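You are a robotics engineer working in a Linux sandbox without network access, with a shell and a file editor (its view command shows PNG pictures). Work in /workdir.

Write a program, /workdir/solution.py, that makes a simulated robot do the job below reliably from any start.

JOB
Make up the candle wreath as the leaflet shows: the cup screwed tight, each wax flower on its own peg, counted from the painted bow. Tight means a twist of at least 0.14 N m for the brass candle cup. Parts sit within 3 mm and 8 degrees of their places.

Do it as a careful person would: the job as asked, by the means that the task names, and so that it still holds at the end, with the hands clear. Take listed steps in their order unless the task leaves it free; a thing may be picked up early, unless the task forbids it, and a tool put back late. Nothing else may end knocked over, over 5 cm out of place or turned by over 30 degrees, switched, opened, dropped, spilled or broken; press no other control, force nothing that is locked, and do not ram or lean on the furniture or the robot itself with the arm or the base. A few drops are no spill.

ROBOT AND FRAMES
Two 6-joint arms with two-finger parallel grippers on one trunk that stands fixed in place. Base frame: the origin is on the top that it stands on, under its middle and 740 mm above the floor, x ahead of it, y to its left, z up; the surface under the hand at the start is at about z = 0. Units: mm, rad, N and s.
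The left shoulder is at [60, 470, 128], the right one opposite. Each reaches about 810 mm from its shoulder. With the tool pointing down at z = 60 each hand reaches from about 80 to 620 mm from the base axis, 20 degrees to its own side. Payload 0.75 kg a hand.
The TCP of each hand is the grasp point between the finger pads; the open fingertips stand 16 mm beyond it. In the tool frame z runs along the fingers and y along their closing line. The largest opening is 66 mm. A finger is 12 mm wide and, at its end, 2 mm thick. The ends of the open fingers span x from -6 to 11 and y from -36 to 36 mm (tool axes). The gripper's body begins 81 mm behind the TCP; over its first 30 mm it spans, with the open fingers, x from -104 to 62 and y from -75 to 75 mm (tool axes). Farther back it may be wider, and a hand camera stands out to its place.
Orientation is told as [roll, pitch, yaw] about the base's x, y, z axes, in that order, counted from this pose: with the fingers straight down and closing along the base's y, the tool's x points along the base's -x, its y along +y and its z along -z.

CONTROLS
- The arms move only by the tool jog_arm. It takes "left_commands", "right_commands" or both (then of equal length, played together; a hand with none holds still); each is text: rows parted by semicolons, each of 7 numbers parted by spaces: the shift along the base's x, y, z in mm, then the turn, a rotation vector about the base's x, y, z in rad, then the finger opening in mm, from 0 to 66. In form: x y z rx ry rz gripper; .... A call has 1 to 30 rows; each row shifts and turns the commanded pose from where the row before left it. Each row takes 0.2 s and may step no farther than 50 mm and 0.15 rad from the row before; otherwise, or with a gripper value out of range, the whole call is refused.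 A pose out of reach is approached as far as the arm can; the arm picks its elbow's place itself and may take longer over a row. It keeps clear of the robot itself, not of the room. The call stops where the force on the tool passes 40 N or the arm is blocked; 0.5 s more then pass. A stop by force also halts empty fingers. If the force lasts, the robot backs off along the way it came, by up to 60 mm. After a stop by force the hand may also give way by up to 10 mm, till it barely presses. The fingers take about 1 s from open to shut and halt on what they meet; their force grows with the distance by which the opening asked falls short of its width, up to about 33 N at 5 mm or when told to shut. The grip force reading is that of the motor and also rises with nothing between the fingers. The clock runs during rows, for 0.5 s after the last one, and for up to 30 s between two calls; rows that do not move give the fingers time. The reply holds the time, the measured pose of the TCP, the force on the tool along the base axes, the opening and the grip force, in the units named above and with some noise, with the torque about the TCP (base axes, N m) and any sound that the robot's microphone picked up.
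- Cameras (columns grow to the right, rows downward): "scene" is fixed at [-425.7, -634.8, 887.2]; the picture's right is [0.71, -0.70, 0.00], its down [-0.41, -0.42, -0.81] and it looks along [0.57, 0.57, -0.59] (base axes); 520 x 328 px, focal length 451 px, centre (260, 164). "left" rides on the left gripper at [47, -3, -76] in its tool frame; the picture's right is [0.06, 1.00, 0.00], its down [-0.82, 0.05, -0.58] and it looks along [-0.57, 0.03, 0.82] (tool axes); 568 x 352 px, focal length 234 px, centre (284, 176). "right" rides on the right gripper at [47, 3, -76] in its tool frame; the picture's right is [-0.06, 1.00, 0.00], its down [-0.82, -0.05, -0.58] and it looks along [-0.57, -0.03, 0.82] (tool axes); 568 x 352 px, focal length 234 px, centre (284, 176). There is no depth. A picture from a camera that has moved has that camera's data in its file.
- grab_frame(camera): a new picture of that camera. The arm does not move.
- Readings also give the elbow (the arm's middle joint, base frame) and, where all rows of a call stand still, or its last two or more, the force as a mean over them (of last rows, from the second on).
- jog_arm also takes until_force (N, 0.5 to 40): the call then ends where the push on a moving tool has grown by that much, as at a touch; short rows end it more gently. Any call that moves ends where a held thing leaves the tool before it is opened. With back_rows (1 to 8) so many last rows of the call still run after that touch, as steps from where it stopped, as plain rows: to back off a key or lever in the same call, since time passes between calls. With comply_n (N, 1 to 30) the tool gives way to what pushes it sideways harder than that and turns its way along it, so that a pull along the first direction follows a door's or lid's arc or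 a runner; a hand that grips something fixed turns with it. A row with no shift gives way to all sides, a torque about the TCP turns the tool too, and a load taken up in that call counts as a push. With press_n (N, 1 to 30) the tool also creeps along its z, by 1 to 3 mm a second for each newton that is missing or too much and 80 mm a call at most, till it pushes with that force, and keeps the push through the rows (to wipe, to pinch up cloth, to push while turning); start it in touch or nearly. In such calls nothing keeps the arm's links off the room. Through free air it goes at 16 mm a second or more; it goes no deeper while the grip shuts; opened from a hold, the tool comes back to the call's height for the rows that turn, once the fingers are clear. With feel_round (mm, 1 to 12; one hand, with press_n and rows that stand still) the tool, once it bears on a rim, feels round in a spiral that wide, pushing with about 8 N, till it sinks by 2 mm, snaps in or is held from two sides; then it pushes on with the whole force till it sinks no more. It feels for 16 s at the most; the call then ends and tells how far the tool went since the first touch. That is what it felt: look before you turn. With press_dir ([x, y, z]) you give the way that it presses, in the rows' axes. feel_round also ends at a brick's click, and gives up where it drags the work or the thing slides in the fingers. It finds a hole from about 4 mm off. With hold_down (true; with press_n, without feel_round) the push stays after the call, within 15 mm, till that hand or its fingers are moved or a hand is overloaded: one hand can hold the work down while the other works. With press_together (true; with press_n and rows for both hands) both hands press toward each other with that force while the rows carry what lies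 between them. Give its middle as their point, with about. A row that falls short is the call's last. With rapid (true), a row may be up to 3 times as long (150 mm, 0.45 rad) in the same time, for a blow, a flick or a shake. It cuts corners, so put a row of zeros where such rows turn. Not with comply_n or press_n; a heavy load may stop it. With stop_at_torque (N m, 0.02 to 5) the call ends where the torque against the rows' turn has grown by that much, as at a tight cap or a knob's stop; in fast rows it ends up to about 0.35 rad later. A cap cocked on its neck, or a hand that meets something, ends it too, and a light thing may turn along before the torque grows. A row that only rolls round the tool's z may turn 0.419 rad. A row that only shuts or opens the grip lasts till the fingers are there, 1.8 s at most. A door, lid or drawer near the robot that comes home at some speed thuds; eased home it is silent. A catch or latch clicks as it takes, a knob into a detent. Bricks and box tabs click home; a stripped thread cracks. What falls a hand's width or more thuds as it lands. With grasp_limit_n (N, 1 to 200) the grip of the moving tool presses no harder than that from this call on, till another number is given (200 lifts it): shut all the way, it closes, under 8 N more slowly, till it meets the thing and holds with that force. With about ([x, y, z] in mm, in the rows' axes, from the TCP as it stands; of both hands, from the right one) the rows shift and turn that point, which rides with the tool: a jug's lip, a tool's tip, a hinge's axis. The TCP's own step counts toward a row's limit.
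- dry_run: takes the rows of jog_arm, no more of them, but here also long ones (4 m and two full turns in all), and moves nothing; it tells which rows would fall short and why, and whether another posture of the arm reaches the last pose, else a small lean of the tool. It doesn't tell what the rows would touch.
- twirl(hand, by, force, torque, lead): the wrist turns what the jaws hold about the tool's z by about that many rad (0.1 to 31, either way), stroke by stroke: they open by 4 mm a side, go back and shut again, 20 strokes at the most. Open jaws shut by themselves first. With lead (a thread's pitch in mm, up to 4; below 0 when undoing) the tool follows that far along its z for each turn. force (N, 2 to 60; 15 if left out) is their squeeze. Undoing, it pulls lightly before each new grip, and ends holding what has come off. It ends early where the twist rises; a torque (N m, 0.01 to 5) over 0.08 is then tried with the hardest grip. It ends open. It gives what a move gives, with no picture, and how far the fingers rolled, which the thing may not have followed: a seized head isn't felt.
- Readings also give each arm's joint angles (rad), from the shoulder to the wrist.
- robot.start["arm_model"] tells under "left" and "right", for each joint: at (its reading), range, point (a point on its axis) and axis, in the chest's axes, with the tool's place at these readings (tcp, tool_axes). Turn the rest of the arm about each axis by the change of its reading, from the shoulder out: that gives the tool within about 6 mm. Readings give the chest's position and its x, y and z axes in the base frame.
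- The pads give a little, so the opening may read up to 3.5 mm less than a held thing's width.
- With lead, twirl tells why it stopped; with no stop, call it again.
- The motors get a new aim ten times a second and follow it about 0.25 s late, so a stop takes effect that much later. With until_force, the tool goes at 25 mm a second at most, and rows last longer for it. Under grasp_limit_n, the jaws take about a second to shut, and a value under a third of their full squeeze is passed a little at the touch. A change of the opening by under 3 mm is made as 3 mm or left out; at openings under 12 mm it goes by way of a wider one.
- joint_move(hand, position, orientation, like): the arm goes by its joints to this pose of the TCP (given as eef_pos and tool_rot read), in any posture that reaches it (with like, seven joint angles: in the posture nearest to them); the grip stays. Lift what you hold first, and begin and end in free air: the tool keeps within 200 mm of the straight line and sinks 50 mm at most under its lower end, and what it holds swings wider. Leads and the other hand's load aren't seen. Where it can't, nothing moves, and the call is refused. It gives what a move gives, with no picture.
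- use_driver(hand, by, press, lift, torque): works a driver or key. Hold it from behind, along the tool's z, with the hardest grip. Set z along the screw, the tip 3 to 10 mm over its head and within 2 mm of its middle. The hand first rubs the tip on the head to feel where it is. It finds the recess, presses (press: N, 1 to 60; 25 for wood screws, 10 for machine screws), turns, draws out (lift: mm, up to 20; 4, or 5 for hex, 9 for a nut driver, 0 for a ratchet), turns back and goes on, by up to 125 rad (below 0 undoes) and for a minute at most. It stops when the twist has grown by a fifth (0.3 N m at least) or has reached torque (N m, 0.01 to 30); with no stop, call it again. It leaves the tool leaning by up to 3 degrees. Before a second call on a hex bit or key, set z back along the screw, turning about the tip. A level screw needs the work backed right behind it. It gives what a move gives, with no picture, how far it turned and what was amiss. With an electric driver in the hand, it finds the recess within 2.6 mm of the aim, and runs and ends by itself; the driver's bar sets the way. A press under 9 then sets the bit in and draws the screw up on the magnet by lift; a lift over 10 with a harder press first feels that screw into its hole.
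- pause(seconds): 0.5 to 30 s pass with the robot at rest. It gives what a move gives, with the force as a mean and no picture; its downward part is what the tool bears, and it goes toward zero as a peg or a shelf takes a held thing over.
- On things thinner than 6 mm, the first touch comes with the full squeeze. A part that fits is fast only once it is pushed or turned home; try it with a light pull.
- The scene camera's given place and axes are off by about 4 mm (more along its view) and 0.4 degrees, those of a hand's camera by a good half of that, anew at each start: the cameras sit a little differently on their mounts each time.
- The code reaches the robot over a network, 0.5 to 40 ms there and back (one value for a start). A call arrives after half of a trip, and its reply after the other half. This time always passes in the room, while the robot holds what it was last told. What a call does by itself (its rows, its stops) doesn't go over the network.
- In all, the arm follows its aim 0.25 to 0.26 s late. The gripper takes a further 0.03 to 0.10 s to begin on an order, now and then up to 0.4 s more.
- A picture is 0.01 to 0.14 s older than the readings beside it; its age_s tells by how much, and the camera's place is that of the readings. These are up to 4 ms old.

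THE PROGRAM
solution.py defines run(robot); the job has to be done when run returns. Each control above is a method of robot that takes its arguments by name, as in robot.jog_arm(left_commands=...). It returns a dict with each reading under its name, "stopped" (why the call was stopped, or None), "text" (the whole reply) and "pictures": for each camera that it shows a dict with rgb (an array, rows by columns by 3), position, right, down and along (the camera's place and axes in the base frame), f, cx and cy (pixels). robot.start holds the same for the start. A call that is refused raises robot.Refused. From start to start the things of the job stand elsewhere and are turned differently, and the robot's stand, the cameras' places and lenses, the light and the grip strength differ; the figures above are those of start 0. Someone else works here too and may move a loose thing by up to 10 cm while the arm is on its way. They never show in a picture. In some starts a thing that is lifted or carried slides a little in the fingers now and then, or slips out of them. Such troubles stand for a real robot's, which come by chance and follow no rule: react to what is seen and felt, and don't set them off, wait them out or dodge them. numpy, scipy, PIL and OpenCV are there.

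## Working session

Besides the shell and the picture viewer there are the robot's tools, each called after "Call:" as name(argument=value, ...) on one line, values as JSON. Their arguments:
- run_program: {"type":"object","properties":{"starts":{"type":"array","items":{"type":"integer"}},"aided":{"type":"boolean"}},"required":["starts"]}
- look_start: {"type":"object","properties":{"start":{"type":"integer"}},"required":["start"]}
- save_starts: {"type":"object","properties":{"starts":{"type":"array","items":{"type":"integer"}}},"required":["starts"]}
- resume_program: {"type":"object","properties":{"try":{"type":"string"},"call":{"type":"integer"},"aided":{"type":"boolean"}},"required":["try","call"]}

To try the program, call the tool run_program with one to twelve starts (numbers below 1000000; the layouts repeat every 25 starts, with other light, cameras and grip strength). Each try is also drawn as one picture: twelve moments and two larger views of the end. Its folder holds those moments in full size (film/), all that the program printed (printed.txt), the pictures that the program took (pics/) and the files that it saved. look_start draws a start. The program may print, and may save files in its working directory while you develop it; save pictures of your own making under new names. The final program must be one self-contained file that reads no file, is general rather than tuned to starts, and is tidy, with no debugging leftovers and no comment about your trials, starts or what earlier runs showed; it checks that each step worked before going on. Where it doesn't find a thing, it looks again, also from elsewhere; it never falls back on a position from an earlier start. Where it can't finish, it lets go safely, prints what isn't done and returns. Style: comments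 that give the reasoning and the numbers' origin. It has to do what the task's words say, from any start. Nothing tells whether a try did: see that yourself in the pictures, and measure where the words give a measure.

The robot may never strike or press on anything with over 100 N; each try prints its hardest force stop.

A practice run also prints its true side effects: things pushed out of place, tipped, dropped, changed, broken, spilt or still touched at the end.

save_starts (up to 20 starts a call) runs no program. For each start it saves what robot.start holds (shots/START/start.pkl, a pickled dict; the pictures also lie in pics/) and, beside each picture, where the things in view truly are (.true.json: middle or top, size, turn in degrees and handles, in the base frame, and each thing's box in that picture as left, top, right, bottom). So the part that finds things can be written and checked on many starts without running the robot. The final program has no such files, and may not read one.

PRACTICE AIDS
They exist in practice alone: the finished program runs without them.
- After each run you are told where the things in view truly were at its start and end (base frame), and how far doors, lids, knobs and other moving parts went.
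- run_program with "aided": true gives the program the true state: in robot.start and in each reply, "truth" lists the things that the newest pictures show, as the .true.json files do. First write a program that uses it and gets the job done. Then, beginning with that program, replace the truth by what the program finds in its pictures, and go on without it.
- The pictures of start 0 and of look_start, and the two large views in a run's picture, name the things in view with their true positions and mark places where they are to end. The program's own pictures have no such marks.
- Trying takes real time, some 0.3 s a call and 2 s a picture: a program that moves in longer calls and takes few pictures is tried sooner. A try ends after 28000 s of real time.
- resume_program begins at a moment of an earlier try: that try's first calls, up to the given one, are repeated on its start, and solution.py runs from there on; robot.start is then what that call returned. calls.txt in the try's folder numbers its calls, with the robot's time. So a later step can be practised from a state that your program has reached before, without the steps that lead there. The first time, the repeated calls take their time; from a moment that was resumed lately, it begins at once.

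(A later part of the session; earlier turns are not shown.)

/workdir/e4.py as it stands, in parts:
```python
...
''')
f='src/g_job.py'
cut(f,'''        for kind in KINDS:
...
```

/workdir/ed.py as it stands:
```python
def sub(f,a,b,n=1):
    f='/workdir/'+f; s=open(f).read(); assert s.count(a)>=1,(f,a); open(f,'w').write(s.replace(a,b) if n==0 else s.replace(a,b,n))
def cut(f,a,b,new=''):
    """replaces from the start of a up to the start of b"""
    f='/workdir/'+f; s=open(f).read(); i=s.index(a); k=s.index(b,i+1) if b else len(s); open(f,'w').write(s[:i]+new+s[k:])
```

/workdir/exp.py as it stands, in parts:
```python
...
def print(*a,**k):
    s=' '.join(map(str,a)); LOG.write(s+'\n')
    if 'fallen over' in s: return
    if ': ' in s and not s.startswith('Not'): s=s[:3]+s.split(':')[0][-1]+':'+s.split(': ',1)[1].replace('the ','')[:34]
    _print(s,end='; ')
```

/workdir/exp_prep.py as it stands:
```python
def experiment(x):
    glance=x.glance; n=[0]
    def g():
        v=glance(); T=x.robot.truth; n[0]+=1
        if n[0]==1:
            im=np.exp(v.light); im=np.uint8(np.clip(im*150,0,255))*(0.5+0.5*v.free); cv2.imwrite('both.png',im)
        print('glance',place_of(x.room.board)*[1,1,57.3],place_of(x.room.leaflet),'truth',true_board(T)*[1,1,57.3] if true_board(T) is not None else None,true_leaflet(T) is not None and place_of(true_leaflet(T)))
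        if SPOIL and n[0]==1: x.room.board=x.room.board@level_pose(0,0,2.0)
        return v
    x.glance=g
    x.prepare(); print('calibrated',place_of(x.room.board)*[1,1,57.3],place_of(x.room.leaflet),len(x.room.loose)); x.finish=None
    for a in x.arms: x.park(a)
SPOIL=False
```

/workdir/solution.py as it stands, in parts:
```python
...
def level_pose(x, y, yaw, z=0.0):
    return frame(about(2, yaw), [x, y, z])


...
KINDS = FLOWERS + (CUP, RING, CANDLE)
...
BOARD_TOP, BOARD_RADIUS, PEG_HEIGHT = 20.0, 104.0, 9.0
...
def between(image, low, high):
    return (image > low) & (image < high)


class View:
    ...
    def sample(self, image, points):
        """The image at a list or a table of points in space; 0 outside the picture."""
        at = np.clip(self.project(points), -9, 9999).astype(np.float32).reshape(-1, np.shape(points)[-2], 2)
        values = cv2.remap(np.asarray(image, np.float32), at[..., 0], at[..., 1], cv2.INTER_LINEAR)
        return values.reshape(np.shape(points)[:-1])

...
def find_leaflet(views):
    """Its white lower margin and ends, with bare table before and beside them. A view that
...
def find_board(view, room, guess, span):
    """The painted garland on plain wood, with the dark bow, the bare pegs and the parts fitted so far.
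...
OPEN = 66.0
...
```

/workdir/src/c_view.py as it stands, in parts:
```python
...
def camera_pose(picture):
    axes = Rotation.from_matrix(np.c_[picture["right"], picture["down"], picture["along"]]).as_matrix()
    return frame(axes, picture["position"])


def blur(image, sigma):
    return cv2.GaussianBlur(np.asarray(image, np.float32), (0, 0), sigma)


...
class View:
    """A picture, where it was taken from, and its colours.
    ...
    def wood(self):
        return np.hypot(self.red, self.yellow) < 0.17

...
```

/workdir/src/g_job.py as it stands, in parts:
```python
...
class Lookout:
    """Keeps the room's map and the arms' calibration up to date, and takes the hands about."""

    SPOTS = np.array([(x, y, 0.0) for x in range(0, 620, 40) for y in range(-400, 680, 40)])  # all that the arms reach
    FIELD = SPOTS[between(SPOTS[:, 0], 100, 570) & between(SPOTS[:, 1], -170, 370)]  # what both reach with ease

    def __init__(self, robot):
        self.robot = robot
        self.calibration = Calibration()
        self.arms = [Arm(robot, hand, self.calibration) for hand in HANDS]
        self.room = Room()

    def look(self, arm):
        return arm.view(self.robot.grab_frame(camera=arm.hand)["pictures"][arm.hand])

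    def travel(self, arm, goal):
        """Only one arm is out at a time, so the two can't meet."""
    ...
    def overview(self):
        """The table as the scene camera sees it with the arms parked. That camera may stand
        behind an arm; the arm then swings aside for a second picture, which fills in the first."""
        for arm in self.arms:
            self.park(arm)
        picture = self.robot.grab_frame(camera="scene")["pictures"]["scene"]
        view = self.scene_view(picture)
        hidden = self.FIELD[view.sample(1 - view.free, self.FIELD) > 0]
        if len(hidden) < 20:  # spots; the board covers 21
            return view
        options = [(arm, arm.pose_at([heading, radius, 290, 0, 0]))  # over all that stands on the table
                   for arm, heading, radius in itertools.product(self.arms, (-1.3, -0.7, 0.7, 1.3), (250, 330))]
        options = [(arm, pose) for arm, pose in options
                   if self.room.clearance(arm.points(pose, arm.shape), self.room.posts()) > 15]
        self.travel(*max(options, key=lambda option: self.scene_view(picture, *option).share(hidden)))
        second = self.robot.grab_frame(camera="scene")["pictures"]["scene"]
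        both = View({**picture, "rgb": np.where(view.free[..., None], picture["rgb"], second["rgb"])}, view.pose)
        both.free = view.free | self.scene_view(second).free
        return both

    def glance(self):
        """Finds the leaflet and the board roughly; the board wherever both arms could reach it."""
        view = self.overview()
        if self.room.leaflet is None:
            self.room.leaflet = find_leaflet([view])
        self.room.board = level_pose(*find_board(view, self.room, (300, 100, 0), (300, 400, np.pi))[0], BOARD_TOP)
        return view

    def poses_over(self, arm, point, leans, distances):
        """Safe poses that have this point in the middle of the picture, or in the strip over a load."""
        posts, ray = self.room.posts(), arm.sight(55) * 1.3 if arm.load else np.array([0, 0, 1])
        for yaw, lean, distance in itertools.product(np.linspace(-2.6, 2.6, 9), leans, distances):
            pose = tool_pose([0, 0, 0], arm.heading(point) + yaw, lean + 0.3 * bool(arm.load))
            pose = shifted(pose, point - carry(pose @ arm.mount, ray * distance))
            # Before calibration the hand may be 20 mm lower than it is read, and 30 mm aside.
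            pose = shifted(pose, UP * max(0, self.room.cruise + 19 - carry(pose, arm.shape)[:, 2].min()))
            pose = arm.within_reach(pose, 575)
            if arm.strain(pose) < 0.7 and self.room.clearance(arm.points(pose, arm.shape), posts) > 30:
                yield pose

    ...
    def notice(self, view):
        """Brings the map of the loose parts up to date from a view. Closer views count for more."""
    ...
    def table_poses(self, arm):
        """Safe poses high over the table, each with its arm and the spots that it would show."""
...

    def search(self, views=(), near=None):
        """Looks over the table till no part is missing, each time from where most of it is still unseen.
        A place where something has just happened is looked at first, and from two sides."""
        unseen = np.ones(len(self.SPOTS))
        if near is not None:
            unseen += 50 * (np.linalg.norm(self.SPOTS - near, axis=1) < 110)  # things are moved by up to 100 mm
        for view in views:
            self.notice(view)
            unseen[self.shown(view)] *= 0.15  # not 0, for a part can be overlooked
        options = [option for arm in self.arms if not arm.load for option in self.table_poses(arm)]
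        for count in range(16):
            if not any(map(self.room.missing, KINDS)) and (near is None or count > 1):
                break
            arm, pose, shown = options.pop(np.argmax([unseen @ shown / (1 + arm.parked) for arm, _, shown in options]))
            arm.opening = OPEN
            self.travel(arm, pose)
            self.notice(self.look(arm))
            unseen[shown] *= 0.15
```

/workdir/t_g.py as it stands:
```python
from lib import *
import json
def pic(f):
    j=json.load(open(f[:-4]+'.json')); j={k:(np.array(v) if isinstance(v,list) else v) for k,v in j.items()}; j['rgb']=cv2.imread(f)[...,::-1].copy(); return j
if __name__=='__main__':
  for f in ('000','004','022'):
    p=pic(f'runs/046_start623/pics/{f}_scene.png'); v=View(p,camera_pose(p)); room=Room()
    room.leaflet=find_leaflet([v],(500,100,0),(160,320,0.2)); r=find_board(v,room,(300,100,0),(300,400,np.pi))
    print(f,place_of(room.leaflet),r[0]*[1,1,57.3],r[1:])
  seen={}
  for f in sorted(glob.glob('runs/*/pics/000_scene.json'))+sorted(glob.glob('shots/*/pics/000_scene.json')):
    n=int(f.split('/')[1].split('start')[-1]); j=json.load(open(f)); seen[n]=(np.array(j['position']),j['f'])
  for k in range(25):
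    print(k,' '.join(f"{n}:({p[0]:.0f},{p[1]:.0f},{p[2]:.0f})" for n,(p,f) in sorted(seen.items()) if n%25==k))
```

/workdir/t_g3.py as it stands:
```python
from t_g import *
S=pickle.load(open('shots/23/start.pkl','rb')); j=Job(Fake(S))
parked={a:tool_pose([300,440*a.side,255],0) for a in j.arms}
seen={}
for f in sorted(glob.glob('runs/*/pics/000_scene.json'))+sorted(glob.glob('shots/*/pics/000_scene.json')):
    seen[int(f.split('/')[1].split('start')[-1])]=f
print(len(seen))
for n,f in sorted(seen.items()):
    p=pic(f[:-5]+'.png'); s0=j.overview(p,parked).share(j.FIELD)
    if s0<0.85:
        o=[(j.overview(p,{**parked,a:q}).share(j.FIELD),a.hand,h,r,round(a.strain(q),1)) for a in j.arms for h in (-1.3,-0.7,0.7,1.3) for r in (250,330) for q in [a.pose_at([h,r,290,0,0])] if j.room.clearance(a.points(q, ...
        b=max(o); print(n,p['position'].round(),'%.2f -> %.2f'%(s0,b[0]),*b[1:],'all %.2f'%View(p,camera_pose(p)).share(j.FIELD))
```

View /workdir/v/a.png

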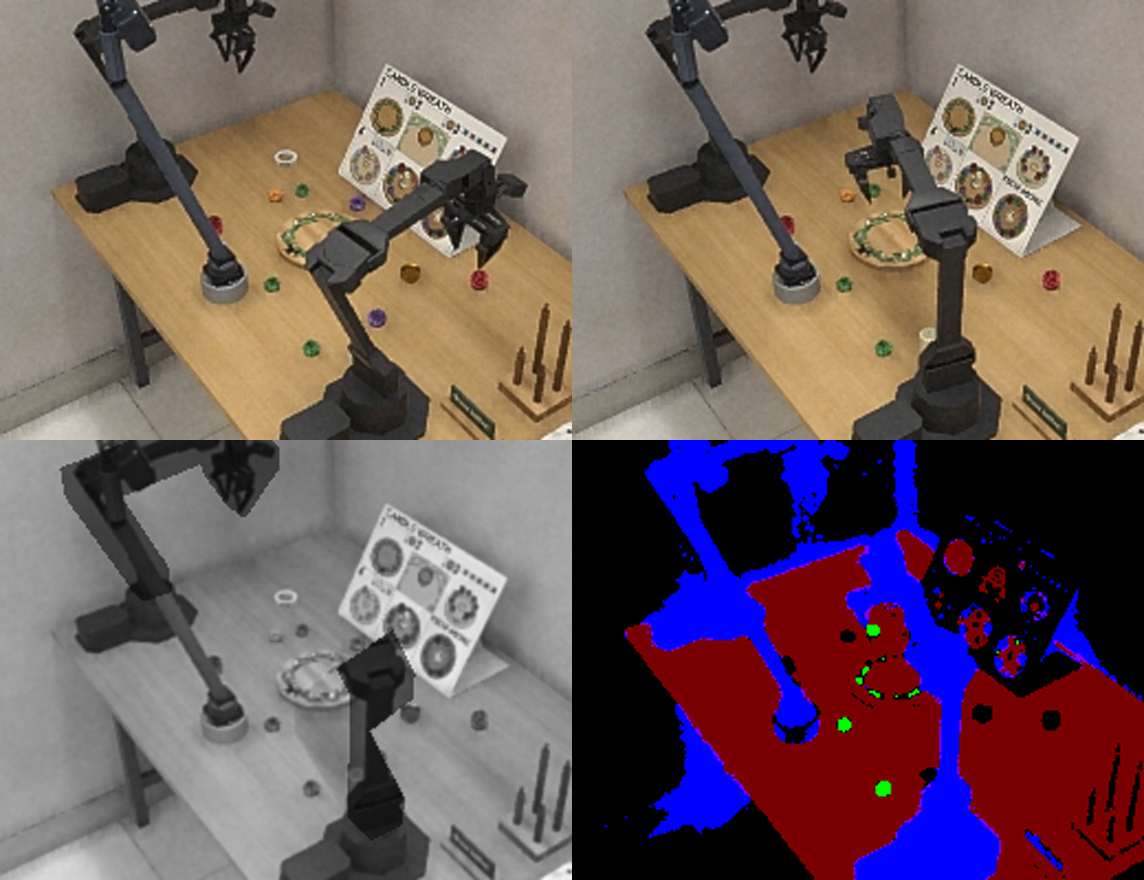

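```bash
cd /workdir && python3 - <<'E'
from ed import *
cut('src/g_job.py','    def glance(self','    def poses_over(','''    def glance(self):
        """Finds the leaflet and the board roughly, and returns the overview. A distant scene camera
        blurs the garland away; the hands' cameras then look for the board from high over the table."""
        overview, sweep, best = self.overview(), self.sweep(np.float64(self.SHARED)), -np.inf
        if self.room.leaflet is None:
            self.room.leaflet = find_leaflet([overview])
        for view in itertools.chain([overview], itertools.islice(sweep, 4)):
            place, agreement, share = find_board(view, self.room, (300, 100, 0), (300, 400, np.pi))  # all within reach
            if agreement * share > best:
                best, self.room.board = agreement * share, level_pose(*place, BOARD_TOP)
            if best > 0.45:
                break
        return overview

''')
sub('src/g_job.py','''    FIELD = SPOTS[between(SPOTS[:, 0], 100, 570) & between(SPOTS[:, 1], -170, 370)]  # what both reach with ease
''','''    SHARED = between(SPOTS[:, 0], 100, 570) & between(SPOTS[:, 1], -170, 370)  # those between them, where the work is
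''')
sub('src/g_job.py','hidden = self.FIELD[view.sample(1 - view.free, self.FIELD) > 0]','hidden = self.SPOTS[self.SHARED & (view.sample(1 - view.free, self.SPOTS) > 0)]')
cut('src/g_job.py','    def search(self',None,'''    def sweep(self, unseen):
        """Takes views of the table one by one, each from where it shows most of the spots' weight in `unseen`."""
        options = [option for arm in self.arms if not arm.load for option in self.table_poses(arm)]
        while options:
            arm, pose, shown = options.pop(np.argmax([unseen @ shown / (1 + arm.parked) for arm, _, shown in options]))
            arm.opening = OPEN
            self.travel(arm, pose)
            yield self.look(arm)
            unseen[shown] *= self.OVERLOOKED

    def search(self, views=(), near=None):
        """Looks over the table till no part is missing, beginning with views that are already there.
        A place where something has just happened is looked at first, and from two sides."""
        unseen = np.ones(len(self.SPOTS))
        if near is not None:
            unseen += 50 * (np.linalg.norm(self.SPOTS - near, axis=1) < 110)  # things are moved by up to 100 mm
        for view in views:
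            self.notice(view)
            unseen[self.shown(view)] *= self.OVERLOOKED
        sweep = self.sweep(unseen)
        for count in range(16):
            if not any(map(self.room.missing, KINDS)) and (near is None or count > 1):
                break
            self.notice(next(sweep))
''')
sub('src/g_job.py','''where the work is
''','''where the work is
    OVERLOOKED = 0.15  # the chance that a view of a spot misses what lies there
''')
E
cat src/*.py exp_base.py exp_prep.py > solution.py; sed -i "s/cv2.imwrite('both.png',im)/pass/" solution.py;  awk 'length>120{print FILENAME": "FNR": "length}' src/*.py
```

```text
(no output)
```

Call:
run_program(starts=[421], aided=true)

```text
start 421: the program ran to its end; ended at 139 s after 57 calls; force stops 0; side effects: none; picture: runs/049_start421/film.png
truly, at the start (base frame, mm): wreath board middle [260.0, 10.0, 15.0], turned -90.0 degrees; wreath rose middle [81.0, 193.0, 20.0], turned 165.0 degrees; wreath succulent middle [49.0, -268.0, 15.0], turned 12.0 degrees; wreath daisy middle [265.0, 219.0, 10.0], turned -130.0 degrees; wreath succulent middle [328.0, 199.0, 15.0], turned 177.0 degrees; wreath rose middle [458.0, -312.0, 20.0], turned 65.0 degrees; wreath succulent middle [87.0, -55.0, 15.0], turned -30.0 degrees; wreath peony middle [407.0, 76.0, 16.0], turned -8.0 degrees; pillar candle middle [116.0, -337.0, 39.0], turned 23.0 degrees; china drip ring middle [374.0, 347.0, 6.0], turned 18.0 degrees; brass candle cup middle [351.0, -205.0, 13.0], turned -70.0 degrees; tall upright middle [365.0, -587.0, 107.0], turned -90.0 degrees; candle wreath leaflet middle [551.0, 12.0, 133.0], turned -88.0 degrees; short upright middle [315.0, -587.0, 65.0], turned -90.0 degrees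; tall upright middle [365.0, -643.0, 107.0], turned -90.0 degrees; short upright middle [315.0, -643.0, 65.0], turned -90.0 degrees
truly, at the end (base frame, mm): wreath board middle [260.0, 10.0, 15.0], turned -90.0 degrees; wreath rose middle [81.0, 193.0, 20.0], turned 165.0 degrees; wreath succulent middle [49.0, -268.0, 15.0], turned 12.0 degrees; wreath peony middle [209.0, -275.0, 16.0], turned 78.0 degrees; wreath daisy middle [265.0, 219.0, 10.0], turned -130.0 degrees; wreath succulent middle [328.0, 199.0, 15.0], turned 177.0 degrees; wreath rose middle [458.0, -312.0, 20.0], turned 65.0 degrees; wreath succulent middle [87.0, -55.0, 15.0], turned -30.0 degrees; wreath peony middle [407.0, 76.0, 16.0], turned -8.0 degrees; china drip ring middle [374.0, 347.0, 6.0], turned 18.0 degrees; brass candle cup middle [351.0, -205.0, 13.0], turned -70.0 degrees; tall upright middle [365.0, -587.0, 107.0], turned -90.0 degrees; short upright middle [315.0, -587.0, 65.0], turned -90.0 degrees; tall upright middle [365.0, -643.0, 107.0], turned -90.0 degrees; short upright middle [315.0, -643.0, 65.0], turned -90.0 degrees; header sign middle [190.0, -600.0, 31.0], turned -90.0 degrees
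glance [264.5    4.   179.89] [460.    18.     0.04] truth [ 260.     10.   -180.01] [455.06   8.65   0.03]
calibrated [ 259.94   12.81 -179.49] [456.    12.     0.05] 12
```

```bash
cd /workdir && cat src/*.py > solution.py
```

```text
(no output)
```

Call:
save_starts(starts=[720,721,722,723,724,725,726,727,728,729,730,731,732,733,734,735,736,737,738,739])

```text
shots/720: start.pkl, pics/000_scene.true.json, pics/000_right.true.json, pics/000_left.true.json
shots/721: start.pkl, pics/000_scene.true.json, pics/000_right.true.json, pics/000_left.true.json
shots/722: start.pkl, pics/000_scene.true.json, pics/000_right.true.json, pics/000_left.true.json
shots/723: start.pkl, pics/000_scene.true.json, pics/000_right.true.json, pics/000_left.true.json
shots/724: start.pkl, pics/000_scene.true.json, pics/000_right.true.json, pics/000_left.true.json
shots/725: start.pkl, pics/000_scene.true.json, pics/000_right.true.json, pics/000_left.true.json
shots/726: start.pkl, pics/000_scene.true.json, pics/000_right.true.json, pics/000_left.true.json
shots/727: start.pkl, pics/000_scene.true.json, pics/000_right.true.json, pics/000_left.true.json
shots/728: start.pkl, pics/000_scene.true.json, pics/000_right.true.json, pics/000_left.true.json
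shots/729: start.pkl, pics/000_scene.true.json, pics/000_right.true.json, pics/000_left.true.json
shots/730: start.pkl, pics/000_scene.true.json, pics/000_right.true.json, pics/000_left.true.json
shots/731: start.pkl, pics/000_scene.true.json, pics/000_right.true.json, pics/000_left.true.json
shots/732: start.pkl, pics/000_scene.true.json, pics/000_right.true.json, pics/000_left.true.json
shots/733: start.pkl, pics/000_scene.true.json, pics/000_right.true.json, pics/000_left.true.json
shots/734: start.pkl, pics/000_scene.true.json, pics/000_right.true.json, pics/000_left.true.json
shots/735: start.pkl, pics/000_scene.true.json, pics/000_right.true.json, pics/000_left.true.json
shots/736: start.pkl, pics/000_scene.true.json, pics/000_right.true.json, pics/000_left.true.json
shots/737: start.pkl, pics/000_scene.true.json, pics/000_right.true.json, pics/000_left.true.json
shots/738: start.pkl, pics/000_scene.true.json, pics/000_right.true.json, pics/000_left.true.json
shots/739: start.pkl, pics/000_scene.true.json, pics/000_right.true.json, pics/000_left.true.json
```

Call:
save_starts(starts=[740,741,742,743,744,745,746,747,748,749,750,751,752,753,754,755,756,757,758,759])

```text
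shots/740: start.pkl, pics/000_scene.true.json, pics/000_right.true.json, pics/000_left.true.json
shots/741: start.pkl, pics/000_scene.true.json, pics/000_right.true.json, pics/000_left.true.json
shots/742: start.pkl, pics/000_scene.true.json, pics/000_right.true.json, pics/000_left.true.json
shots/743: start.pkl, pics/000_scene.true.json, pics/000_right.true.json, pics/000_left.true.json
shots/744: start.pkl, pics/000_scene.true.json, pics/000_right.true.json, pics/000_left.true.json
shots/745: start.pkl, pics/000_scene.true.json, pics/000_right.true.json, pics/000_left.true.json
shots/746: start.pkl, pics/000_scene.true.json, pics/000_right.true.json, pics/000_left.true.json
shots/747: start.pkl, pics/000_scene.true.json, pics/000_right.true.json, pics/000_left.true.json
shots/748: start.pkl, pics/000_scene.true.json, pics/000_right.true.json, pics/000_left.true.json
shots/749: start.pkl, pics/000_scene.true.json, pics/000_right.true.json, pics/000_left.true.json
shots/750: start.pkl, pics/000_scene.true.json, pics/000_right.true.json, pics/000_left.true.json
shots/751: start.pkl, pics/000_scene.true.json, pics/000_right.true.json, pics/000_left.true.json
shots/752: start.pkl, pics/000_scene.true.json, pics/000_right.true.json, pics/000_left.true.json
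shots/753: start.pkl, pics/000_scene.true.json, pics/000_right.true.json, pics/000_left.true.json
shots/754: start.pkl, pics/000_scene.true.json, pics/000_right.true.json, pics/000_left.true.json
shots/755: start.pkl, pics/000_scene.true.json, pics/000_right.true.json, pics/000_left.true.json
shots/756: start.pkl, pics/000_scene.true.json, pics/000_right.true.json, pics/000_left.true.json
shots/757: start.pkl, pics/000_scene.true.json, pics/000_right.true.json, pics/000_left.true.json
shots/758: start.pkl, pics/000_scene.true.json, pics/000_right.true.json, pics/000_left.true.json
shots/759: start.pkl, pics/000_scene.true.json, pics/000_right.true.json, pics/000_left.true.json
```

Call:
save_starts(starts=[760,761,762,763,764,765,766,767,768,769,770,771,772,773,774,775,776,777,778,779])

```text
shots/760: start.pkl, pics/000_scene.true.json, pics/000_right.true.json, pics/000_left.true.json
shots/761: start.pkl, pics/000_scene.true.json, pics/000_right.true.json, pics/000_left.true.json
shots/762: start.pkl, pics/000_scene.true.json, pics/000_right.true.json, pics/000_left.true.json
shots/763: start.pkl, pics/000_scene.true.json, pics/000_right.true.json, pics/000_left.true.json
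shots/764: start.pkl, pics/000_scene.true.json, pics/000_right.true.json, pics/000_left.true.json
shots/765: start.pkl, pics/000_scene.true.json, pics/000_right.true.json, pics/000_left.true.json
shots/766: start.pkl, pics/000_scene.true.json, pics/000_right.true.json, pics/000_left.true.json
shots/767: start.pkl, pics/000_scene.true.json, pics/000_right.true.json, pics/000_left.true.json
shots/768: start.pkl, pics/000_scene.true.json, pics/000_right.true.json, pics/000_left.true.json
shots/769: start.pkl, pics/000_scene.true.json, pics/000_right.true.json, pics/000_left.true.json
shots/770: start.pkl, pics/000_scene.true.json, pics/000_right.true.json, pics/000_left.true.json
shots/771: start.pkl, pics/000_scene.true.json, pics/000_right.true.json, pics/000_left.true.json
shots/772: start.pkl, pics/000_scene.true.json, pics/000_right.true.json, pics/000_left.true.json
shots/773: start.pkl, pics/000_scene.true.json, pics/000_right.true.json, pics/000_left.true.json
shots/774: start.pkl, pics/000_scene.true.json, pics/000_right.true.json, pics/000_left.true.json
shots/775: start.pkl, pics/000_scene.true.json, pics/000_right.true.json, pics/000_left.true.json
shots/776: start.pkl, pics/000_scene.true.json, pics/000_right.true.json, pics/000_left.true.json
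shots/777: start.pkl, pics/000_scene.true.json, pics/000_right.true.json, pics/000_left.true.json
shots/778: start.pkl, pics/000_scene.true.json, pics/000_right.true.json, pics/000_left.true.json
shots/779: start.pkl, pics/000_scene.true.json, pics/000_right.true.json, pics/000_left.true.json
```

Call:
save_starts(starts=[780,781,782,783,784,785,786,787,788,789,790,791,792,793,794,795,796,797,798,799])

```text
shots/780: start.pkl, pics/000_scene.true.json, pics/000_right.true.json, pics/000_left.true.json
shots/781: start.pkl, pics/000_scene.true.json, pics/000_right.true.json, pics/000_left.true.json
shots/782: start.pkl, pics/000_scene.true.json, pics/000_right.true.json, pics/000_left.true.json
shots/783: start.pkl, pics/000_scene.true.json, pics/000_right.true.json, pics/000_left.true.json
shots/784: start.pkl, pics/000_scene.true.json, pics/000_right.true.json, pics/000_left.true.json
shots/785: start.pkl, pics/000_scene.true.json, pics/000_right.true.json, pics/000_left.true.json
shots/786: start.pkl, pics/000_scene.true.json, pics/000_right.true.json, pics/000_left.true.json
shots/787: start.pkl, pics/000_scene.true.json, pics/000_right.true.json, pics/000_left.true.json
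shots/788: start.pkl, pics/000_scene.true.json, pics/000_right.true.json, pics/000_left.true.json
shots/789: start.pkl, pics/000_scene.true.json, pics/000_right.true.json, pics/000_left.true.json
shots/790: start.pkl, pics/000_scene.true.json, pics/000_right.true.json, pics/000_left.true.json
shots/791: start.pkl, pics/000_scene.true.json, pics/000_right.true.json, pics/000_left.true.json
shots/792: start.pkl, pics/000_scene.true.json, pics/000_right.true.json, pics/000_left.true.json
shots/793: start.pkl, pics/000_scene.true.json, pics/000_right.true.json, pics/000_left.true.json
shots/794: start.pkl, pics/000_scene.true.json, pics/000_right.true.json, pics/000_left.true.json
shots/795: start.pkl, pics/000_scene.true.json, pics/000_right.true.json, pics/000_left.true.json
shots/796: start.pkl, pics/000_scene.true.json, pics/000_right.true.json, pics/000_left.true.json
shots/797: start.pkl, pics/000_scene.true.json, pics/000_right.true.json, pics/000_left.true.json
shots/798: start.pkl, pics/000_scene.true.json, pics/000_right.true.json, pics/000_left.true.json
shots/799: start.pkl, pics/000_scene.true.json, pics/000_right.true.json, pics/000_left.true.json
```

```bash
cd /workdir && cat > t_ext.py <<'E'
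from t_g import *
seen={}
for f in sorted(glob.glob('shots/*/pics/000_scene.json'))+sorted(glob.glob('runs/*/pics/000_scene.json')):
    seen[int(f.split('/')[1].split('start')[-1])]=f[:-10]
rows={}
for n,f in seen.items():
    for c in ('left','right','scene'):
        p=pic(f+c+'.png'); v=View(p,camera_pose(p)); rgb=p['rgb'].astype(np.float32); w=cv2.erode(np.uint8(v.wood()),np.ones((7,7)))>0
        if w.sum()<500: print('nowood',n,c); continue
        m=np.median(rgb[w],0)+8; g=rgb.mean(2); noise=np.median(np.abs(g-blur(g,1.5))[w])*1.5
        gr=np.hypot(*np.gradient(blur(g,0.5))); gr2=np.hypot(*np.gradient(blur(g,2.5))); e=gr2>np.percentile(gr2,99)
        sharp=np.median(cv2.dilate(gr,np.ones((5,5)))[e]/gr2[e])
        rows[n,c]=[m.mean(),np.log(m[0]/m[1]),np.log(m[1]/m[2]),noise/m.mean()*100,sharp,p['f'],(rgb.max(2)>253).mean()*100,np.linalg.norm(p['position']-[320,80,0]) if c=='scene' else 0,p['position'][2] if c=='scene' else 0]
names='bright red yellow noise sharp f clip dist height'.split()
for grp in (('left',),('right',),('scene',)):
    K=[k for k in rows if k[1] in grp]; A=np.array([rows[k] for k in K]); print(grp)
    for i,nm in enumerate(names):
        if A[:,i].std()==0: continue
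        o=np.argsort(A[:,i]); print(' ',nm,' '.join(f'{K[j][0]}:{A[j,i]:.3g}' for j in o[:4]),'| med %.3g |'%np.median(A[:,i]),' '.join(f'{K[j][0]}:{A[j,i]:.3g}' for j in o[-4:]))
E
python3 t_ext.py; python3 t_g3.py 2>&1 | tail -3
```

```text
('left',)
  bright 7:113 220:116 702:116 615:119 | med 147 | 511:177 214:177 739:178 109:178
  red 737:0.122 776:0.137 114:0.141 622:0.147 | med 0.204 | 6:0.289 10:0.303 610:0.304 108:0.324
  yellow 618:0.326 114:0.327 218:0.327 737:0.336 | med 0.389 | 6:0.45 108:0.463 10:0.469 610:0.481
  noise 101:0.523 424:0.539 218:0.543 786:0.55 | med 0.861 | 767:1.59 13:1.63 729:1.64 708:1.71
  sharp 618:2.47 416:2.47 705:2.49 777:2.51 | med 3.6 | 725:4.75 617:4.87 219:4.92 6:4.94
  f 0:234 1:234 10:234 11:234 | med 234 | 620:234 621:234 622:234 623:234
  clip 15:0 17:0 707:0 705:0 | med 0.162 | 717:9.78 739:10.5 109:12.9 735:13.7
('right',)
  bright 611:115 752:125 2:131 702:132 | med 162 | 108:196 742:198 23:198 746:210
  red 211:0.0753 108:0.123 113:0.126 219:0.132 | med 0.196 | 723:0.255 753:0.281 2:0.299 781:0.466
  yellow 211:0.275 749:0.29 722:0.297 767:0.311 | med 0.365 | 708:0.425 777:0.429 2:0.464 781:0.543
  noise 711:0.484 208:0.504 738:0.513 797:0.52 | med 0.853 | 752:1.54 11:1.57 619:1.58 611:1.65
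  sharp 501:2.45 508:2.47 420:2.47 22:2.47 | med 3.57 | 740:4.69 605:4.72 214:4.78 778:4.81
  f 0:234 1:234 10:234 11:234 | med 234 | 620:234 621:234 622:234 623:234
  clip 1:0 11:0 13:0 22:0 | med 0.114 | 23:8.41 742:9.03 746:20.5 781:21.7
('scene',)
  bright 755:105 214:112 114:115 714:124 | med 153 | 737:181 201:184 321:188 705:189
  red 218:0.0699 729:0.111 415:0.126 6:0.132 | med 0.195 | 726:0.251 420:0.253 778:0.256 745:0.26
  yellow 218:0.288 12:0.298 743:0.307 783:0.313 | med 0.368 | 775:0.418 0:0.421 2:0.43 750:0.441
  noise 413:0.802 798:0.818 788:0.825 215:0.837 | med 1.18 | 780:1.76 615:1.78 762:1.8 738:1.83
  sharp 614:3.39 737:3.44 618:3.47 721:3.49 | med 4.2 | 205:5.07 722:5.07 6:5.08 2:5.28
  f 513:244 105:259 720:276 760:282 | med 415 | 414:451 613:451 614:451 622:451
  clip 11:0 7:0 746:0 798:0 | med 0.129 | 107:7.52 743:8.26 121:8.67 321:10.8
  dist 513:774 614:952 750:955 414:965 | med 1.14e+03 | 738:2.28e+03 748:2.28e+03 762:2.34e+03 421:2.36e+03
  height 788:346 614:394 750:401 737:416 | med 1.07e+03 | 7:1.45e+03 219:1.46e+03 748:1.49e+03 775:1.5e+03
    p=pic(f[:-5]+'.png'); s0=j.overview(p,parked).share(j.FIELD)
                             ~~~~~~~~~~^^^^^^^^^^
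TypeError: Lookout.overview() takes 1 positional argument but 3 were given
```

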